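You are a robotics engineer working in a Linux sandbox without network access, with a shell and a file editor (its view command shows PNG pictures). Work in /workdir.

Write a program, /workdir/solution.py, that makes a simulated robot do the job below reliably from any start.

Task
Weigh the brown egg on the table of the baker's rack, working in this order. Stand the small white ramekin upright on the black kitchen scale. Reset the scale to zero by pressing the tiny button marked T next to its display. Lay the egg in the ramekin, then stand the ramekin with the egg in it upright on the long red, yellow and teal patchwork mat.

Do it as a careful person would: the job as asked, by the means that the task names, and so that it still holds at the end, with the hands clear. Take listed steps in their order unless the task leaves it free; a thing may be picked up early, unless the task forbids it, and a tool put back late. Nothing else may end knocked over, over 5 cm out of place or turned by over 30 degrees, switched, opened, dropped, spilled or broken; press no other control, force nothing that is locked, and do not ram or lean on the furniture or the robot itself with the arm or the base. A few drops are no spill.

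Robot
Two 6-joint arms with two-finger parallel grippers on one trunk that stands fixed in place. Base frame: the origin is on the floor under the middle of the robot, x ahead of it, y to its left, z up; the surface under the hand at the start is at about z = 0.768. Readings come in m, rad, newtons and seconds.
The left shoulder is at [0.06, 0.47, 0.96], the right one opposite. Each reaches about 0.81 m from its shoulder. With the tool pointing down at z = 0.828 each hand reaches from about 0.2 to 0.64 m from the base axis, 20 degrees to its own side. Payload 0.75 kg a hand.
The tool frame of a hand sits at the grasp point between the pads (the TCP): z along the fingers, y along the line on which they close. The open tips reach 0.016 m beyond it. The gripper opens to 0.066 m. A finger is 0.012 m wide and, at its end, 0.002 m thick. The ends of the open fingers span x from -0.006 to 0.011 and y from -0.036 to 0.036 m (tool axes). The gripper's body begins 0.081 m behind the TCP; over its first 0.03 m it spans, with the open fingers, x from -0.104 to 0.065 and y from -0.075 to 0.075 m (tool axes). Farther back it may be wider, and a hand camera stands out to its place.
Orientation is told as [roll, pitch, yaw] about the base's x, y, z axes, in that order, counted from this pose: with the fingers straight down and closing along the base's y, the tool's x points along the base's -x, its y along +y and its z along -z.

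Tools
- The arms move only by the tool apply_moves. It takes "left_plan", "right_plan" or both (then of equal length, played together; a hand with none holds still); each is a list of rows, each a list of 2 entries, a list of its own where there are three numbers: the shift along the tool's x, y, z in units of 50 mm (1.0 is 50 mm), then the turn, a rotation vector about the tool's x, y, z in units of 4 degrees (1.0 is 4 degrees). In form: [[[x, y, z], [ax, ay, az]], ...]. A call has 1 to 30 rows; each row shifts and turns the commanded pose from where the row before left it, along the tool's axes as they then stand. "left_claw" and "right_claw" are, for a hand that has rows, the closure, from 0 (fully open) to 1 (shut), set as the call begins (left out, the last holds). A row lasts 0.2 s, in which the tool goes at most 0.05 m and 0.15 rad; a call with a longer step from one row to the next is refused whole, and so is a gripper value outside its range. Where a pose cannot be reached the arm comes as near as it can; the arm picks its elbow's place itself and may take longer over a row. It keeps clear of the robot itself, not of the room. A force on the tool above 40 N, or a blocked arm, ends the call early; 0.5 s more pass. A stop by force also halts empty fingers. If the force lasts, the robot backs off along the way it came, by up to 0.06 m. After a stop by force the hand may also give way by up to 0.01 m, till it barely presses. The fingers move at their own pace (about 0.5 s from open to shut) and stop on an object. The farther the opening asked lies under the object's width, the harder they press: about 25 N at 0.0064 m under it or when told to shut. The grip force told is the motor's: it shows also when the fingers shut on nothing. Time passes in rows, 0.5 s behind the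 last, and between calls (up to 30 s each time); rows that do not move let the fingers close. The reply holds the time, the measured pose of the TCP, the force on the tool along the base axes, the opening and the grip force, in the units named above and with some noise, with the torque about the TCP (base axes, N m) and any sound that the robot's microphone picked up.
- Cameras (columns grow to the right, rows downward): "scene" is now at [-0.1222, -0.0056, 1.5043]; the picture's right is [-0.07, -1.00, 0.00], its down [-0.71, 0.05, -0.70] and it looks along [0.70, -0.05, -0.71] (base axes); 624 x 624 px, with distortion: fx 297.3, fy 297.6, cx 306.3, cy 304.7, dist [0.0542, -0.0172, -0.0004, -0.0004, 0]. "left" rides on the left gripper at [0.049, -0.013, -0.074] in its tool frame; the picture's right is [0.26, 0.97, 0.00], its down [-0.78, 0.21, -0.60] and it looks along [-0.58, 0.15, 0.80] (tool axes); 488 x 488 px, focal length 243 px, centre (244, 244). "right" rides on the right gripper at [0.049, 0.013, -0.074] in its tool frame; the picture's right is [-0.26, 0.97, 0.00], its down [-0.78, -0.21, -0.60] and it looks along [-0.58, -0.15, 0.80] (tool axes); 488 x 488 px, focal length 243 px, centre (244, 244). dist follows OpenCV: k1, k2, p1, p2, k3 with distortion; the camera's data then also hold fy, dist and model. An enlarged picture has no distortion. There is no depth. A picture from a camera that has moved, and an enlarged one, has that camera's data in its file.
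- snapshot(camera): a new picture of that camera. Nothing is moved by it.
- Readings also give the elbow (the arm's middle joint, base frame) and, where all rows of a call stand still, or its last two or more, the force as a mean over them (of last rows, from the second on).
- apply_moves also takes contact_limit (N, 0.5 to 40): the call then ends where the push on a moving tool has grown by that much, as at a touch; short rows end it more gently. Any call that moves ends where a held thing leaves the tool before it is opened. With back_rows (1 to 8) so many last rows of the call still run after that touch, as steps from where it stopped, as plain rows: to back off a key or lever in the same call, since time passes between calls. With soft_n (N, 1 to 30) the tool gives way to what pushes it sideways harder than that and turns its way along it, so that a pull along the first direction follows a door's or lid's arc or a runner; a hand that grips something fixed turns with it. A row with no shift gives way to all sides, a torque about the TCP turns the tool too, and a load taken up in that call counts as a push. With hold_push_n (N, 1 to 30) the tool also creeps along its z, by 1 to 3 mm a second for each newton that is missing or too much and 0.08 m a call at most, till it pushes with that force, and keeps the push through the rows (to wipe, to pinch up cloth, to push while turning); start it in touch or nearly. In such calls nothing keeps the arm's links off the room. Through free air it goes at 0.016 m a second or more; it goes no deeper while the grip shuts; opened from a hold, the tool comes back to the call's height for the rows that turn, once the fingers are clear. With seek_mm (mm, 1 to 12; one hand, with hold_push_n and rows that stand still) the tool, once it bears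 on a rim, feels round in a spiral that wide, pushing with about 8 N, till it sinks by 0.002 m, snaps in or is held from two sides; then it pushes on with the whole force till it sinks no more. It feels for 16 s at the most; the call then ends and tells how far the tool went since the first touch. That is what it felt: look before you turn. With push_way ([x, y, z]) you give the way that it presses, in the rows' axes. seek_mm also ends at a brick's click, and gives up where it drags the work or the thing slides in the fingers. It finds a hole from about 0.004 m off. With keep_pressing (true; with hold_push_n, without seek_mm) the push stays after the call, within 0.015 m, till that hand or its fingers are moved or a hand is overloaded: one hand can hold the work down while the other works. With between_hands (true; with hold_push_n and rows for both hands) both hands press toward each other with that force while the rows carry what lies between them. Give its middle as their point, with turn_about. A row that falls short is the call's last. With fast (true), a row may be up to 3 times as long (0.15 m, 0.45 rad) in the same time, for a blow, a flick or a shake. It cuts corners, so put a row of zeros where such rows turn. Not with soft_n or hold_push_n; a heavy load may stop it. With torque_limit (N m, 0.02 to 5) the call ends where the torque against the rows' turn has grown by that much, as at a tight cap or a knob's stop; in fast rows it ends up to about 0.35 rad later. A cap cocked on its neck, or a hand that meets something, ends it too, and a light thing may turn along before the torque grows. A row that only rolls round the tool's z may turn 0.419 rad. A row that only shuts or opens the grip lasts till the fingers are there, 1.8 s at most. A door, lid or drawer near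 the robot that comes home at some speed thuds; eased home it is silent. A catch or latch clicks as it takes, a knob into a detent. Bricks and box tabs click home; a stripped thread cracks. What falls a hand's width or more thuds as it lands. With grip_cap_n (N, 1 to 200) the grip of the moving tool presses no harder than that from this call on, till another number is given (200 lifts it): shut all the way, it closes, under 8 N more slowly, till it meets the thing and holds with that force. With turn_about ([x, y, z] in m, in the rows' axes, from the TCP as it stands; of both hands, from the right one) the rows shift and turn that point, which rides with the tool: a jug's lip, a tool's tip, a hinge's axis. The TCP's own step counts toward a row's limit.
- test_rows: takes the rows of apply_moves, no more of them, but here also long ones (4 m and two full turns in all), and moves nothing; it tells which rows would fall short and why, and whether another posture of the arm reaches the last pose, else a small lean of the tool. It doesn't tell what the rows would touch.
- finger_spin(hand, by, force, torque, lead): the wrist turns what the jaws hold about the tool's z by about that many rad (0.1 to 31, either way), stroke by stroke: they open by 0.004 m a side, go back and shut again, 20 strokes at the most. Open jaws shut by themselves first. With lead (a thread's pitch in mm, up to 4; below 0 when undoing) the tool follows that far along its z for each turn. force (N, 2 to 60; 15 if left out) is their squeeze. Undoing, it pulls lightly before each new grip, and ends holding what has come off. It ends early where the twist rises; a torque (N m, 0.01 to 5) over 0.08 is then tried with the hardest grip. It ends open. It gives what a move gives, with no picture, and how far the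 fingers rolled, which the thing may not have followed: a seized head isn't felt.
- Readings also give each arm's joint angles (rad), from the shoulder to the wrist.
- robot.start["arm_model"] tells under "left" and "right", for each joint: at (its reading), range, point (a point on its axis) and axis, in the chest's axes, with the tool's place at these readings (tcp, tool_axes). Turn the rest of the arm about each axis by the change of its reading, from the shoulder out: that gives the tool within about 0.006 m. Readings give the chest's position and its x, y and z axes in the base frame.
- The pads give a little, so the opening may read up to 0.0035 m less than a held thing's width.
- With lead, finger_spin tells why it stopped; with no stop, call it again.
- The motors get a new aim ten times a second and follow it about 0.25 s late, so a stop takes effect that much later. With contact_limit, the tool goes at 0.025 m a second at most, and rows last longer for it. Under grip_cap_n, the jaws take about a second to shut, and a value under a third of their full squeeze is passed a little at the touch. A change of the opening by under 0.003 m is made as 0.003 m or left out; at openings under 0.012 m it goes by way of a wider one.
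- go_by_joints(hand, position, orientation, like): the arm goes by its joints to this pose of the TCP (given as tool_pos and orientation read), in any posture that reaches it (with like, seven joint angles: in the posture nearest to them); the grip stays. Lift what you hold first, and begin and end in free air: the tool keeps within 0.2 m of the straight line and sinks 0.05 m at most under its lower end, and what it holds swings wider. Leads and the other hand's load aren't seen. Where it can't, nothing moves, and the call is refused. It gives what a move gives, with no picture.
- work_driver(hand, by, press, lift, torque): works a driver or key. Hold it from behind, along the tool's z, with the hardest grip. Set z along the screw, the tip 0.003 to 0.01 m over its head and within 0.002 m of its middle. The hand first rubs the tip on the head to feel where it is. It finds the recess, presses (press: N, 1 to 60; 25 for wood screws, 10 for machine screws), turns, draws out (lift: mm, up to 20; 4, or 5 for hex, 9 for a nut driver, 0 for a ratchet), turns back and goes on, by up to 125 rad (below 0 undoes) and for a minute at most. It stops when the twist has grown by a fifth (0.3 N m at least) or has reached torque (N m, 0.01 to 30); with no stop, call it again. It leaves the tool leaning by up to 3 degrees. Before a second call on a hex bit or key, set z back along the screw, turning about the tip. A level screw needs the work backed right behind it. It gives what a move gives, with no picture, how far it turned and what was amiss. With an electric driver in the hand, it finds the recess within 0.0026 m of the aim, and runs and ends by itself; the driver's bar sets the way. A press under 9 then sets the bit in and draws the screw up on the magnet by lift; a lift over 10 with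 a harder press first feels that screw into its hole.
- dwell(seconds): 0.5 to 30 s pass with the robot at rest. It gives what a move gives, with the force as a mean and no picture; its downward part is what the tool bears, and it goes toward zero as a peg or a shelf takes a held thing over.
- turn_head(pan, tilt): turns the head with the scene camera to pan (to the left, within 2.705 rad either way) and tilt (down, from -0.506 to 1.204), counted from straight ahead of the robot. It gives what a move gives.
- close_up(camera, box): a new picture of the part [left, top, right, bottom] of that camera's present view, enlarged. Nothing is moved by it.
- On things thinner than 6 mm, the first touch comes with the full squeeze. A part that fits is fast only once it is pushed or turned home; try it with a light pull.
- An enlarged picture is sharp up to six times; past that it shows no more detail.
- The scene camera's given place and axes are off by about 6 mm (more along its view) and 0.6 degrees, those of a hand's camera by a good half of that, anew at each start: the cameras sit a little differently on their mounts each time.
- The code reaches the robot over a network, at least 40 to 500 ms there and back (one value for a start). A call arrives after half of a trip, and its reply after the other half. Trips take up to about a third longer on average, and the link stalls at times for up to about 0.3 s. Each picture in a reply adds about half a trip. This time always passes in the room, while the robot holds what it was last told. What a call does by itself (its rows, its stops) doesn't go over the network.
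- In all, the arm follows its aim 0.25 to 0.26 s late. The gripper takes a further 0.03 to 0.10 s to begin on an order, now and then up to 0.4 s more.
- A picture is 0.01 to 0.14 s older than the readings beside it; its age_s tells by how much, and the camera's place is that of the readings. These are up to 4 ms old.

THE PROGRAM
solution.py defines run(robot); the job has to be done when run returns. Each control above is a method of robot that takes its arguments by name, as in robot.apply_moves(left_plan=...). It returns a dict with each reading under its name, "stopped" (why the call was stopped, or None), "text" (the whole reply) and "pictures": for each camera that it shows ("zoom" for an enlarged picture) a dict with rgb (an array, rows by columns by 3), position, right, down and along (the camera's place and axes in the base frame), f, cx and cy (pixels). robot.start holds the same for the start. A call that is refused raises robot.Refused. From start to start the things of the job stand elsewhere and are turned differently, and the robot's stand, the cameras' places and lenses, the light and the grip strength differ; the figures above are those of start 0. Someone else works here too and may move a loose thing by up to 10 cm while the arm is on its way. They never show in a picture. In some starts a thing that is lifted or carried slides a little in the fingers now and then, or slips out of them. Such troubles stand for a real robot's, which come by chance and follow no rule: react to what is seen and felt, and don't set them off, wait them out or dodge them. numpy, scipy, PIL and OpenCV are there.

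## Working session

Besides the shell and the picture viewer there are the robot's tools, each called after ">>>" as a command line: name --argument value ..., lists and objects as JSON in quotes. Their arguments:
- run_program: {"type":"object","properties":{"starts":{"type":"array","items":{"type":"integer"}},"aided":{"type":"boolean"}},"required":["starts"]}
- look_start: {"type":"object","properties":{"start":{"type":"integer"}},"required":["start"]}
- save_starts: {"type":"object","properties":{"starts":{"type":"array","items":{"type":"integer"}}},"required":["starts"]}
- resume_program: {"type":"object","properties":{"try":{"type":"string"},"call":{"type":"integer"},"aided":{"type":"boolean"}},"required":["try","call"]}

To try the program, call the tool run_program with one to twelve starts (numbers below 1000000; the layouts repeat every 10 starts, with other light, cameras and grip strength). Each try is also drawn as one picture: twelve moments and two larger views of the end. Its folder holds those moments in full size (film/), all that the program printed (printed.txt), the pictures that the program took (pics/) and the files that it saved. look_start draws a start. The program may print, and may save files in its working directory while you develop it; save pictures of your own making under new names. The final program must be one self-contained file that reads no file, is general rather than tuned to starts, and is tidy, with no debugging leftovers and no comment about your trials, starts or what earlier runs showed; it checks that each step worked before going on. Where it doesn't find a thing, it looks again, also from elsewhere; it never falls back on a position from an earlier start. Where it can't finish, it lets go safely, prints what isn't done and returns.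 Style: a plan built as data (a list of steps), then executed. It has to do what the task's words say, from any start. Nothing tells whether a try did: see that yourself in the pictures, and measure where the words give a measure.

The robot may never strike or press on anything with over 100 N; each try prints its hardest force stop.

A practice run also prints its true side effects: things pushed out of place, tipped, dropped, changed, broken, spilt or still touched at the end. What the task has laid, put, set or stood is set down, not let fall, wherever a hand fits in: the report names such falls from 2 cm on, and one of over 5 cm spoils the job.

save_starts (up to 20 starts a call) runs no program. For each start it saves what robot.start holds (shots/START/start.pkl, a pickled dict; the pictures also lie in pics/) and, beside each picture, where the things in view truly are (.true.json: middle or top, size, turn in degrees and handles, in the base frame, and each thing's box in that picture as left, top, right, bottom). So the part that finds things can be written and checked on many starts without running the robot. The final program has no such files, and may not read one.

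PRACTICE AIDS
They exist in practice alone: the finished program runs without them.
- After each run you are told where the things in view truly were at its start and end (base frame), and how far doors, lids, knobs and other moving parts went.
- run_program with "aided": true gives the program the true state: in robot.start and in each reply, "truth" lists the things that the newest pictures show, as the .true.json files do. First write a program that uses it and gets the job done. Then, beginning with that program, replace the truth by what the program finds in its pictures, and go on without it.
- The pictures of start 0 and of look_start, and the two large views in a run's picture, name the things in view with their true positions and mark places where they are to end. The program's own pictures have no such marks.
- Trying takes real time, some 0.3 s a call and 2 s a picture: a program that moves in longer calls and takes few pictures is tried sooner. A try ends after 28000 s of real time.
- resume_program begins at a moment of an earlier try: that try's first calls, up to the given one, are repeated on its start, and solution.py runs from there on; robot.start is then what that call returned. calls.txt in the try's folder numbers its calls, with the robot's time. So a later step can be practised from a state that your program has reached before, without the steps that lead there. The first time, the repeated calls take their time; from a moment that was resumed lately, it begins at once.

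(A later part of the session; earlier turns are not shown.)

```bash
cd /workdir; ls; ls dev runs; wc -l src/*; cat src/1_head.py src/2_vision.py
```

```text
__pycache__
allobs.pkl
build.sh
dev
m0.png
m1.png
pics
runs
sets
shots
solution.py
src
start0
t.py
tab.py
dev:
base.py
calshow.py
corrupt.py
cur.py
eggfp.py
exp_cal.py
exp_free.py
exp_walls.py
fing.py
fit0.py
geo.py
headtest.py
hybrid.py
kin.py
log.py
looks.py
mattest.py
mkset.py
mont.py
moved.py
plancheck.py
probe.py
replay.py
run1.py
run2.py
sagfit.py
settest.py
sub.py
supports.py
tr.sh
trace.py
truth.py
vis.py

runs:
002_start0
003_start6
003_start8
004_start0
004_start13
004_start27
004_start5
006_start0
007_start0
007_start8
008_start0
009_start0
010_start0
010_start6
011_start0
011_start6
012_start4
012_start6
012_start9
013_start41
013_start43
013_start45
013_start46
013_start49
014_start42
014_start45
014_start46
014_start47
014_start48
015_start46
016_start46
017_start46
018_start50
018_start53
018_start54
018_start55
018_start56
018_start59
019_start55
020_start55
021_start50
022_start50
023_start53
024_start55
024_start60
024_start61
024_start62
024_start66
024_start67
025_start63
025_start64
025_start68
025_start69
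025_start70
025_start71
025_start72
025_start73
026_start55
026_start73
026_start74
026_start75
026_start76
026_start77
026_start78
026_start79
027_start64
027_start73
027_start80
027_start81
028_start64
028_start82
028_start86
028_start87
028_start89
029_start82
030_start82
031_start82
  155 src/1_head.py
  513 src/2_vision.py
  165 src/3_arm.py
  355 src/4_scene.py
  403 src/5_job.py
   43 src/6_plan.py
 1634 total
"""Weigh an egg: ramekin on the scale, tare, egg in the ramekin, ramekin on the mat.

The head camera surveys the table and checks each step. The left hand does the work and
steers by its own camera. Lengths are in metres and angles in radians, in the base frame.
"""
from functools import lru_cache
from itertools import dropwhile, product
from typing import Callable, NamedTuple

import cv2
import numpy as np
from scipy.ndimage import map_coordinates
from scipy.spatial.transform import Rotation

X, Y, Z = np.eye(3)
DEG = np.pi / 180

# The table, and the sizes of the things on it.
TABLE_Z = 0.77
RAMEKIN_R, RAMEKIN_INNER_R, RAMEKIN_H, RAMEKIN_FLOOR = 0.036, 0.028, 0.035, 0.008
EGG_A, EGG_B, EGG_TAPER = 0.028, 0.0212, 0.10
NEST = (RAMEKIN_FLOOR + 0.024) * Z
MAT_HALF, MAT_H = np.array([0.238, 0.069]), 0.005
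BREAD_BOX_SIZE = np.array([0.31, 0.43, 0.23])
SHELF_Z = 1.11

# The scale, counted from the middle of its display, with x toward the pan.
SCALE_H, SCALE_HALF, SCALE_MIDDLE = 0.018, np.array([0.11, 0.085]), 0.0865 * X
DISPLAY_HALF = np.array([0.0122, 0.030])
PAN, PAN_HALF = 0.1045 * X, 0.07
BUTTON = np.array([0.0, -0.055, 0.003])

# The gripper, in the tool's axes.
OPEN = 0.066
FULL_SQUEEZE = 200
TIP = np.array([0.002, 0.0, 0.016])


class Trouble(Exception):
    """An attempt went wrong; the step may be tried again after a new look."""


# ---------------------------------------------------------------------------- geometry

def turn(vector):
    return cv2.Rodrigues(np.asarray(vector, float))[0]


def turn_vector(matrix):
    return Rotation.from_matrix(matrix).as_rotvec()


def length(vector):
    return np.linalg.norm(vector, axis=-1)


def unit(vector):
    return vector / np.maximum(length(vector), 1e-9)[..., None]


def flat(vector):
    return vector * [1, 1, 0]


def heading(vector):
    return np.arctan2(vector[1], vector[0])


def wrap(angle, period=2 * np.pi):
    return (angle + period / 2) % period - period / 2


def grid(*axes):
    return np.stack(np.meshgrid(*axes, indexing="ij"), -1).reshape(-1, len(axes))


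def circle(radius, z=0.0, count=72):
    angles = np.linspace(0, 2 * np.pi, count, endpoint=False)
    return np.c_[radius * np.cos(angles), radius * np.sin(angles), np.full(count, z)]


def rectangle(half):
    return np.array([[1, 1, 0], [-1, 1, 0], [-1, -1, 0], [1, -1, 0]]) * np.r_[half, 0]


def box_distance(points, low, high):
    """Signed distance of points from a box whose sides follow the axes."""
    excess = np.maximum(low - points, points - high)
    return length(np.maximum(excess, 0)) + np.minimum(excess.max(-1), 0)


def pointing(azimuth, tilt):
    """Tool axes for fingers that lean from straight down toward an azimuth."""
    return turn(azimuth * Z) @ turn(-tilt * Y) @ np.diag([-1.0, 1.0, -1.0])


class Pose(NamedTuple):
    p: np.ndarray
    R: np.ndarray = np.eye(3)

    def __call__(self, points):
        return points @ self.R.T + self.p

    def __matmul__(self, other):
        return Pose(self(other.p), self.R @ other.R)

    def local(self, points):
        return (points - self.p) @ self.R

    def inverse(self):
        return Pose(-self.p @ self.R, self.R.T)

    def shifted(self, shift):
        return Pose(self.p + shift, self.R)

    def nudged(self, change):
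        return Pose(self.p + change[:3], turn(change[3:]) @ self.R)

    def toward(self, other, share):
        return self.nudged(share * np.r_[other.p - self.p, turn_vector(other.R @ self.R.T)])

    def angle_to(self, other):
        return np.arccos(np.clip((np.sum(self.R * other.R) - 1) / 2, -1, 1))

    @property
    def yaw(self):
        return heading(self.R[:, 0])

    @property
    def lean(self):
        return np.arccos(np.clip(self.R[2, 2], -1, 1))


def between(start, goal, shift, angle):
    """Evenly spaced poses after start, up to and with goal."""
    count = int(np.ceil(max(length(goal.p - start.p) / shift, start.angle_to(goal) / angle, 1)))
    return [start.toward(goal, (i + 1) / count) for i in range(count)]


def robust_fit(misses, start, information, outlier):
    """Gauss-Newton fit that discounts misses beyond outlier and leans toward zero.

    Returns the values and their information matrix.
    """
    values = np.array(start, float)
    for _ in range(3):
        miss = misses(values)
        slopes = np.stack([(misses(values + 1e-5 * step) - miss) / 1e-5
                           for step in np.eye(len(values))], 1)
        weighted = slopes.T / (1 + (miss / outlier) ** 2)
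        known = weighted @ slopes + information
        values -= np.linalg.solve(known, weighted @ miss + information @ values)
    return values, known


# ---------------------------------------------------------------------------- seeing

class View:
    """A picture, the pose of its camera, and the part of it that the fingers leave free."""

    def __init__(self, picture, gains, camera=None):
        self.camera = camera or self.told_pose(picture)
        self.f, self.centre = picture["f"], np.array([picture["cx"], picture["cy"]])
        balanced = np.minimum(picture["rgb"] * gains, 255 * gains.min())
        self.rgb = cv2.GaussianBlur(balanced.astype(np.float32), (0, 0), 0.8)
        self.free = np.zeros(self.rgb.shape[:2], np.uint8)
        self.free[3:-3, 3:-3] = 1

    @staticmethod
    def told_pose(picture):
        axes = np.array([picture["right"], picture["down"], picture["along"]], float).T
        return Pose(np.array(picture["position"], float), Rotation.from_matrix(axes).as_matrix())

    def pixels(self, points, camera=None):
        local = (camera or self.camera).local(points)
        return self.centre + self.f * local[..., :2] / np.maximum(local[..., 2:], 0.005)

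    def depth(self, points):
        return self.camera.local(points)[..., 2]

    def hits(self, pixels, origin, normal):
        """Where the rays through the pixels meet a plane."""
        rays = np.c_[(pixels - self.centre) / self.f, np.ones(len(pixels))] @ self.camera.R.T
        return self.camera.p + rays * ((origin - self.camera.p) @ normal / (rays @ normal))[:, None]

    def colours(self, pixels):
        where = [pixels[..., 1] - 0.5, pixels[..., 0] - 0.5]
        return np.stack([map_coordinates(self.rgb[..., c], where, order=1, mode="nearest")
                         for c in range(3)], -1)

    def shows(self, pixels):
        return map_coordinates(self.free, [pixels[..., 1] - 0.5, pixels[..., 0] - 0.5], order=0) > 0

    def cover(self, points):
        hull = cv2.convexHull(self.pixels(points).astype(np.int32))
        cv2.fillConvexPoly(self.free, hull, 0)
        cv2.polylines(self.free, [hull], True, 0, 9)


def tones(rgb):
    """Brightness, and redness and blueness as logarithms of their ratio to green."""
    red, green, blue = np.moveaxis(np.log(rgb + 4), -1, 0)
    return rgb.mean(-1), red - green, blue - green


def white_balance(picture):
    """The gains that make the commonest near-grey, that of the robot's platform, neutral."""
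    bright, red, blue = tones(cv2.blur(np.asarray(picture["rgb"], np.float32), (5, 5)))
    tints, grey = np.stack([red, blue], -1)[(bright > 40) & (bright < 220)], np.zeros(2)
    for width in (0.2, 0.1, 0.05):
        near = tints[length(tints - grey) < width]
        grey = np.median(near, 0) if len(near) else grey
    return np.exp([-grey[0], 0, -grey[1]])


def tinted(darkest, redness, blueness, glare=np.inf):
    """A test for the colours within these bounds. Brighter than glare, the red is clipped."""
    def test(rgb):
        bright, red, blue = tones(rgb)
        return ((bright > darkest) & ((red > redness[0]) | (bright > glare)) & (red < redness[1])
                & (blue > blueness[0]) & (blue < blueness[1]))
    return test


EGG_BROWN = tinted(40, (0.08, 0.50), (-0.48, -0.08), glare=200)
CHINA_WHITE = tinted(55, (-0.05, 0.14), (-0.23, 0.04))
DISPLAY_GREEN = tinted(70, (-0.14, 0.03), (-0.18, 0.03))
ANY_LIGHT = tinted(70, (-2, 2), (-2, 2))
MAT_YELLOW = tinted(90, (0.0, 0.24), (-1.5, -0.36))
MAT_RED = tinted(70, (0.42, 2.0), (-0.35, 0.1))
PINE = tinted(35, (0.26, 0.60), (-1.2, -0.45))


def contrast(inner, outer):
    """How clearly a colour stands out from a darker or differently tinted one, from 0 to 1."""
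    (bright, red, blue), (bright_out, red_out, blue_out) = tones(inner), tones(outer)
    lighter = np.maximum(np.log((bright + 4) / (bright_out + 4)), 0)
    return np.minimum(length(np.stack([lighter / 0.5, (red - red_out) / 0.14,
                                       (blue - blue_out) / 0.14], -1)), 1)


def find_edges(view, pixels, normals, reach, accepts):
    """Look along each normal for the strongest step from a light, accepted colour to another.

    Returns the places, and for each whether there is such a step.
    """
    offsets = np.arange(-reach - 2.5, reach + 2.6, 0.5)
    line = pixels[:, None] + normals[:, None] * offsets[:, None]
    rgb = view.colours(line)
    even = 20 * np.sqrt(rgb + 10)
    step = even[:, 3:-7] - even[:, 7:-3]
    strength = length(np.stack([np.maximum(step.mean(-1), 0), 1.5 * (step[..., 0] - step[..., 1]),
                                1.5 * (step[..., 2] - step[..., 1])], -1))
    peaks = np.zeros(strength.shape, bool)
    peaks[:, 1:-1] = (strength[:, 1:-1] >= strength[:, :-2]) & (strength[:, 1:-1] > strength[:, 2:])
    usable = peaks & accepts(rgb[:, :-10]) & view.shows(line[:, 5:-5])
    usable &= strength > 7
    nearness = 1 - 0.5 * (offsets[5:-5] / reach) ** 2
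    best = np.clip((usable * np.sqrt(strength) * nearness).argmax(1), 1, strength.shape[1] - 2)
    rows = np.arange(len(pixels))
    before, peak, after = (strength[rows, best + i] for i in (-1, 0, 1))
    fine = np.clip(0.25 * (before - after) / np.minimum(before - 2 * peak + after, -1e-6), -0.25, 0.25)
    return pixels + normals * (offsets[best + 5] + fine)[:, None], usable[rows, best]


class Edges(NamedTuple):
    """Points of a model's outline, and the edges of a picture that were matched to them."""
    points: np.ndarray
    pixels: np.ndarray
    normals: np.ndarray

    def misses(self, view, pose, camera=None):
        return np.sum((view.pixels(pose(self.points), camera) - self.pixels) * self.normals, 1)


class Sighting(NamedTuple):
    pose: Pose
    visible: float
    support: float


class Thing:
    """A thing with a convex outline and a colour; pose is None until it has been seen."""
    name = ""
    hull = holes = colour = middle = None
    rests_at = TABLE_Z
    yaws = (0.0,)
    yaw_spread = 0.05
    band = 0.004
    blur = 1.2
    shade = 1

    def __init__(self):
        self.pose = None

    def lies_level(self, pose):
        return True

    def lit_or_shaded(self, rgb):
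        return type(self).colour(rgb) | type(self).colour(self.shade * rgb)

    def outline(self, view, pose):
        """Points along the outline in the thing's own axes, and their normals in the picture."""
        points, normals = [], []
        for cloud, sign, count in [(self.hull, 1, 64)] + [(hole, -1, 32) for hole in self.holes or ()]:
            pixels = view.pixels(pose(cloud))
            order = cv2.convexHull(pixels.astype(np.float32), returnPoints=False)[:, 0]
            sides = pixels[np.roll(order, -1)] - pixels[order]
            run = np.r_[0, np.cumsum(length(sides))]
            at = (np.arange(count) + 0.5) / count * run[-1]
            i = np.clip(np.searchsorted(run, at) - 1, 0, len(order) - 1)
            share = ((at - run[i]) / np.maximum(length(sides[i]), 1e-9))[:, None]
            points.append(cloud[order[i]] * (1 - share) + cloud[np.roll(order, -1)[i]] * share)
            normals.append(sign * unit(sides[i][:, ::-1] * [1, -1]))
        return np.vstack(points), np.vstack(normals)

    @staticmethod
    def unhidden(view, points, others):
        sight = points[:, None] + unit(view.camera.p - points)[:, None] * np.arange(0.002, 0.09, 0.003)[:, None]
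        clear = view.shows(view.pixels(points)) & (view.depth(points) > 0.02)
        for other in others:
            clear &= other.distance(sight).min(1) > 0.0005
        return clear

    def edges(self, view, pose, reach, others=()):
        """The matched edges, the share of the outline that is in view, and how many points that is."""
        points, normals = self.outline(view, pose)
        clear = self.unhidden(view, pose(points), others)
        pixels, found = find_edges(view, view.pixels(pose(points)), normals, reach, self.lit_or_shaded)
        keep = clear & found
        return Edges(points[keep], pixels[keep], normals[keep]), clear.mean(), clear.sum()

    def refine(self, view, pose, spread, others=()):
        """Fit the outline to the picture, within about spread (three shifts, three turns)."""
        first = max(1.5 * self.band * view.f / view.depth(pose.p), 4)
        change = np.zeros(6)
        for reach in np.geomspace(first, 2.5, 5):
            edges, _, _ = self.edges(view, pose.nudged(change), reach, others)
            if len(edges.points) < 10:
                return Sighting(pose, 0, 0)
            change, _ = robust_fit(lambda values: edges.misses(view, pose.nudged(values)), change,
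                                   np.diag(1 / np.square(spread)), max(reach / 3, self.blur))
        return self.judge(view, pose.nudged(change), others)

    def judge(self, view, pose, others=()):
        edges, visible, count = self.edges(view, pose, 2 * self.blur + 1, others)
        agreement = np.exp(-0.5 * (edges.misses(view, pose) / self.blur) ** 2).sum()
        return Sighting(pose, visible, agreement / max(count, 1))
< truncated lines 485-506 >
...tings = []
        while len(sightings) < 6 and scores.max() > 0.4:
            m, i = np.unravel_index(scores.argmax(), scores.shape)
            scores[:, length(places - places[i]) < 0.02] = 0
            sighting = self.best_turn(view, Pose(places[i], models[m].R), spread, others)
            sightings.append(sighting)
            if self.credible(view, sighting, others) and sighting.support > 0.75:
                break
        return self.surest([s for s in sightings if self.credible(view, s, others)])

    @staticmethod
    def surest(sightings):
        return max(sightings, key=lambda s: s.support * min(s.visible, 0.8), default=None)

    def best_turn(self, view, pose, spread, others):
        return self.refine(view, pose, spread, others)

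    def credible(self, view, sighting, others):
        return sighting.visible > 0.3 and sighting.support > 0.55

    def search(self, view, area, others=()):
        """Look for the thing anywhere in an area (a grid of x and y), resting at its height."""
        places = np.c_[area, np.full(len(area), self.rests_at)]
        near = view.pixels(places + self.middle)
        colour = cv2.dilate(type(self).colour(view.rgb).astype(np.uint8), np.ones((15, 15)))
        places = places[map_coordinates(colour * view.free, near[:, ::-1].T, order=0) > 0]
        middle = np.r_[area.mean(0), self.rests_at]
        return self.spot(view, [Pose(middle, turn(yaw * Z)) for yaw in self.yaws], places,
                         [0.02, 0.02, 0.015, 0.001, 0.001, 1.0], others)

    def track(self, view, reach, spread, others=()):
        """Look for the thing within reach of where it is thought to be."""
        if view.depth(self.pose.p) < 0.04:
            return None
        sighting = self.best_turn(view, self.pose, spread, others)
        if self.credible(view, sighting, others) and sighting.support > 0.8:
            return sighting
        across = np.arange(-reach, reach + 1e-6, 0.003)
        along = unit(self.pose.p - view.camera.p)
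        side = unit(np.cross(along, view.camera.R[:, 1]))
        steps = grid(across, across, [-reach / 2, 0, reach / 2])
        places = self.pose.p + steps @ [side, np.cross(along, side), along]
        sightings = [sighting, self.spot(view, [self.pose], places, spread, others)]
        return self.surest([s for s in sightings if s and self.credible(view, s, others)])

    def has_colour(self, view, points, share, others):
        """Whether this share of the points in view has the thing's colour, and not all in shade."""
        rgb = view.colours(view.pixels(points[self.unhidden(view, points, others)]))
        return (self.lit_or_shaded(rgb).sum() > share * len(rgb)
                and type(self).colour(rgb).sum() > share / 2 * len(rgb))


class Ramekin(Thing):
    """Its origin is the middle of its base."""
    name = "ramekin"
    hull = np.vstack([circle(RAMEKIN_R, 0.0), circle(RAMEKIN_R, RAMEKIN_H - 0.001)])
    holes = [circle(RAMEKIN_INNER_R, RAMEKIN_H)]
    rim = circle((RAMEKIN_R + RAMEKIN_INNER_R) / 2, RAMEKIN_H)
    colour = CHINA_WHITE
    shade = 2
    middle = RAMEKIN_H / 2 * Z
    yaw_spread = 0.001

    @property
    def yaws(self):
        """Being round, it keeps the heading that it had, and so does an egg in it."""
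        return [self.pose.yaw if self.pose else 0.0]

    def lies_level(self, pose):
        return pose.lean < 8 * DEG

    def distance(self, points):
        local = self.pose.local(points)
        section = np.stack([length(local[..., :2]), local[..., 2]], -1)
        return np.minimum(box_distance(section, [RAMEKIN_INNER_R, 0], [RAMEKIN_R, RAMEKIN_H]),
                          box_distance(section, [-1, 0], [RAMEKIN_R, RAMEKIN_FLOOR]))

    def refine(self, view, pose, spread, others=()):
        return super().refine(view, pose, np.r_[spread[:5], 1e-4], others)

    def best_turn(self, view, pose, spread, others):
        """It may lean, as with one side on the scale, if that fits clearly better."""
        first = self.refine(view, pose, spread, others)
        if first.support > 0.8 or first.visible < 0.5:
            return first
        leaning = self.refine(view, first.pose, np.r_[spread[:3], 0.3, 0.3], others)
        return leaning if leaning.support > first.support + 0.15 and leaning.pose.lean < 35 * DEG else first

    def credible(self, view, sighting, others):
        return (sighting.visible > 0.25 and sighting.support > 0.45
                and self.has_colour(view, sighting.pose(self.rim), 0.6, others))

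    def looks_filled(self, view):
        """Whether something clearly redder than the near wall stands in its mouth."""
        crown = np.vstack([circle(radius, NEST[2] + 0.01) for radius in (0.006, 0.011, 0.016)])
        wall = circle(RAMEKIN_R, RAMEKIN_H / 2)
        wall = wall[np.argsort(length(self.pose(wall) - view.camera.p))[:20]]
        crown, wall = (tones(view.colours(view.pixels(self.pose(points))))[1] for points in (crown, wall))
        return np.percentile(crown, 75) - np.median(wall) > 0.055


class Egg(Thing):
    """Its origin is its middle, and its x points to the pointed end."""
    name = "egg"
    hull = np.vstack([circle(EGG_B * np.sqrt(1 - t * t) * (1 - EGG_TAPER * t), EGG_A * t, 32)[:, [2, 0, 1]]
                      for t in np.cos(np.linspace(0, np.pi, 29))])
    colour = EGG_BROWN
    shade = 3
    middle = np.zeros(3)
    rests_at = TABLE_Z + EGG_B
    yaws = np.arange(0, 180, 45) * DEG
    yaw_spread = 0.2

    def lies_level(self, pose):
        return False

    def distance(self, points):
        local = self.pose.local(points)
        girth = EGG_B * (1 - EGG_TAPER * np.clip(local[..., :1] / EGG_A, -1, 1))
        radii = EGG_A * X + girth * (Y + Z)
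        size = length(local / radii)
        return size * (size - 1) / np.maximum(length(local / radii ** 2), 1e-9)

    def best_turn(self, view, pose, spread, others):
        """The more the heading is in doubt, the more ways are tried: both ends, then crosswise."""
        yaws = (0, np.pi, np.pi / 2, -np.pi / 2)[:4 if spread[5] > 0.5 else 2 if spread[5] > 0.16 else 1]
        tries = [self.refine(view, Pose(pose.p, pose.R @ turn(yaw * Z)), spread, others) for yaw in yaws]
        return max(tries, key=lambda sighting: sighting.support)

    def credible(self, view, sighting, others):
        crown = sighting.pose.p + 0.6 * self.hull[::7] + 0.006 * Z
        return (super().credible(view, sighting, others) and self.has_colour(view, crown, 0.8, others)
                and self.stands_out(view, sighting.pose, others))

    def search(self, view, area, others=()):
        """With no hint of where it lies, it takes a clearer outline to tell it from other round things."""
        sighting = super().search(view, area, others)
        return sighting if sighting and sighting.support > 0.7 else None

    def stands_out(self, view, pose, others):
        """Whether most of the outline parts clearly different colours, unlike the grain of brown wood."""
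        points, normals = self.outline(view, pose)
        pixels, across = view.pixels(pose(points)), normals * self.band * view.f / view.depth(pose.p)
        steps = contrast(view.colours(pixels - across), view.colours(pixels + across))
        return np.median(steps[self.unhidden(view, pose(points), others)]) > 0.7


class Scale(Thing):
    """It is known by its display, whose middle is its origin."""
    name = "scale"
    hull = rectangle(DISPLAY_HALF)
    colour = DISPLAY_GREEN
    middle = np.zeros(3)
    rests_at = TABLE_Z + SCALE_H
    yaws = np.arange(-90, 90, 15) * DEG
    band = 0.003

    def distance(self, points):
        return box_distance(self.pose.local(points) - SCALE_MIDDLE,
                            np.r_[-SCALE_HALF, -SCALE_H], np.r_[SCALE_HALF, 0])

    def margin(self, points):
        """How far the points lie inside the scale's rim."""
        return -box_distance((self.pose.local(points) - SCALE_MIDDLE)[..., :2], -SCALE_HALF, SCALE_HALF)

    def button_mark(self, view, pose):
        """How much lighter the letter on the button is than the glass round it."""
        spot = np.c_[grid(*[np.linspace(-0.005, 0.005, 11)] * 2), np.zeros(121)]
        letter, glass = (view.colours(view.pixels(pose(BUTTON + points))).mean(-1)
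                         for points in (spot, circle(0.014)))
        return np.percentile(letter, 92) / (np.percentile(glass, 80) + 4)

    def best_turn(self, view, pose, spread, others):
        """Where the heading is open, the button tells which way round the scale stands."""
        sighting = self.refine(view, pose, spread, others)
        if spread[5] < 0.5:
            return sighting
        ways = [sighting.pose, sighting.pose.nudged(np.pi * np.r_[0, 0, 0, Z])]
        pose = max(ways, key=lambda way: self.button_mark(view, way))
        return Sighting(pose, sighting.visible, sighting.support * (self.button_mark(view, pose) > 1.4))

    @staticmethod
    def glyphs(view, pose):
        """The characters on the display from left to right, as masks; None if it is hidden."""
        rows, columns = np.arange(0.0105, -0.0105, -0.0003), np.arange(0.028, -0.028, -0.0003)
        pixels = view.pixels(pose(np.c_[grid(rows, columns), np.zeros(len(rows) * len(columns))]))
        face = view.colours(pixels).mean(-1).reshape(len(rows), -1)
        paper, ink = np.percentile(face, [70, 2])
        dark = face < (paper + ink) / 2
        if not view.shows(pixels).all() or ink > 0.7 * paper or dark.mean() > 0.4:
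            return None
        count, labels, stats, _ = cv2.connectedComponentsWithStats(dark.astype(np.uint8))
        marks = sorted((stats[i].tolist(), i) for i in range(1, count) if stats[i, cv2.CC_STAT_AREA] > 40)
        return [labels[top:top + height, left:left + width] == i for (left, top, width, height, _), i in marks]

    def reads_zero(self, view, pose):
        """Whether the display shows a lone 0 before the unit; None if it can't be read."""
        glyphs = self.glyphs(view, pose)
        if glyphs is None or len(glyphs) < 2:
            return None
        height, width = glyphs[0].shape
        if len(glyphs) > 2 or not 1.15 * width < height:
            return False
        waist = glyphs[0][height * 3 // 10:height * 7 // 10]
        return bool(not waist[:, width // 2].any() and waist[:, :width // 2].any(1).all()
                    and waist[:, width // 2:].any(1).all())


class Mat(Thing):
    """Its origin is the middle of its top, and its x points from the red patch to the yellow one."""
    name = "mat"
    hull = rectangle(MAT_HALF)
    colour = ANY_LIGHT
    rests_at = TABLE_Z + MAT_H
    band = 0.016
    blur = 2.5
    cell = 0.01

    def pattern(self):
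        """Its colours on a grid: teal, with a red, a yellow and a dotted patch, on the dark table."""
        cells = np.full((52, 18, 3), (60, 45, 38), np.float32)
        cells[2:50, 2:16] = 180, 202, 190
        cells[11:23, 2:15] = 215, 132, 113
        cells[23:35, 2:15] = 222, 202, 128
        cells[35:47, 2:15] = 215, 172, 155
        return cells

    def find(self, view):
        """Match the pattern to the table as seen from above, at each heading; then fit the outline."""
        def traits(rgb):
            bright, red, blue = tones(rgb)
            return np.dstack([0.15 * np.log(bright + 4), red, blue]).astype(np.float32)

        pattern, matches = traits(self.pattern()), []
        steps = np.arange(-0.6, 0.6, self.cell / 2) + self.cell / 4
        plane = np.c_[grid(steps, steps), np.zeros(len(steps) ** 2)]
        for yaw in np.arange(0, 180, 7.5) * DEG:
            frame = Pose(np.array([0.5, 0, self.rests_at]), turn(yaw * Z))
            where = view.pixels(frame(plane)).reshape(len(steps), -1, 2).astype(np.float32) - 0.5
            above = cv2.remap(view.rgb, where, None, cv2.INTER_LINEAR, borderValue=(100, 100, 100))
            above = traits(cv2.resize(above, None, fx=0.5, fy=0.5, interpolation=cv2.INTER_AREA))
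            for way in (1, -1):
                scores = cv2.matchTemplate(above, pattern[::way, ::way].copy(), cv2.TM_CCOEFF_NORMED)
                middle = np.unravel_index(scores.argmax(), scores.shape) + np.array(pattern.shape[:2]) / 2
                matches.append((scores.max(), frame @ Pose(np.r_[self.cell * middle - 0.6, 0], np.diag([way, way, 1]))))
        score, pose = max(matches, key=lambda match: match[0])
        return self.refine(view, pose, [0.005, 0.005, 1e-4, 1e-4, 1e-4, 0.03]) if score > 0.5 else None

    def margin(self, points):
        """How far a ramekin standing at the points is from overhanging the mat."""
        return -box_distance(self.pose.local(points)[..., :2], -MAT_HALF, MAT_HALF) - RAMEKIN_R


class Rack:
    """The bread box, the shelf above it and the posts, counted from the box's near left corner."""
    name = "bread box"
    parts = [([0, -BREAD_BOX_SIZE[1], 0], [BREAD_BOX_SIZE[0], 0, BREAD_BOX_SIZE[2]]),
             ([0, -0.47, SHELF_Z - TABLE_Z], [0.40, 0.45, 1.0]),
             ([-0.03, 0.41, 0], [0.40, 0.45, 1.0]),
             ([0.33, -0.47, 0], [0.40, 0.45, 1.0])]
    table = ([-0.22, -0.50], [0.33, 0.41])

    def __init__(self):
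        self.pose = None

    def find(self, view):
        """The lower edge of the box's door gives its front, and the pine's left end its side."""
        pine = cv2.morphologyEx(PINE(view.rgb).astype(np.uint8), cv2.MORPH_OPEN, np.ones((3, 3)))
        blobs = blobs_of(cv2.morphologyEx(pine, cv2.MORPH_CLOSE, np.ones((7, 7))), 3000)
        if not blobs:
            return None
        blob = max(blobs, key=len)
        columns = np.unique(blob[:, 0])
        columns = columns[len(columns) // 8:len(columns) * 6 // 10]
        lowest = np.array([[u, blob[blob[:, 0] == u, 1].max()] for u in columns])
        sill = view.hits(lowest, (TABLE_Z + 0.015) * Z, Z)[:, :2].astype(np.float32)
        dx, dy, x, y = cv2.fitLine(sill, cv2.DIST_L1, 0, 1e-3, 1e-3)[:, 0]
        front = Pose(np.array([x, y, TABLE_Z]), turn(wrap(np.arctan2(dy, dx) + np.pi / 2, np.pi) * Z))
        face = front.local(view.hits(blob, front.p, front.R[:, 0]))
        left, right = np.percentile(face[face[:, 2] < BREAD_BOX_SIZE[2], 1], [99.7, 0.3])
        if not 0.25 < left - right < 0.55:
            return None
        return Sighting(Pose(front(np.array([-0.008, left + 0.004, 0])), front.R), 1, 1)

    def distance(self, points):
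        local = self.pose.local(points)
        return np.min([box_distance(local, np.array(low), np.array(high)) for low, high in self.parts], 0)

    def table_margin(self, points):
        return -box_distance(self.pose.local(points)[..., :2], *np.array(self.table))


def blobs_of(mask, least):
    """The pixels of each connected part of a mask that has at least so many."""
    count, labels, stats, _ = cv2.connectedComponentsWithStats(mask.astype(np.uint8))
    return [np.argwhere(labels == i)[:, ::-1] + 0.5 for i in range(1, count)
            if stats[i, cv2.CC_STAT_AREA] >= least]
```

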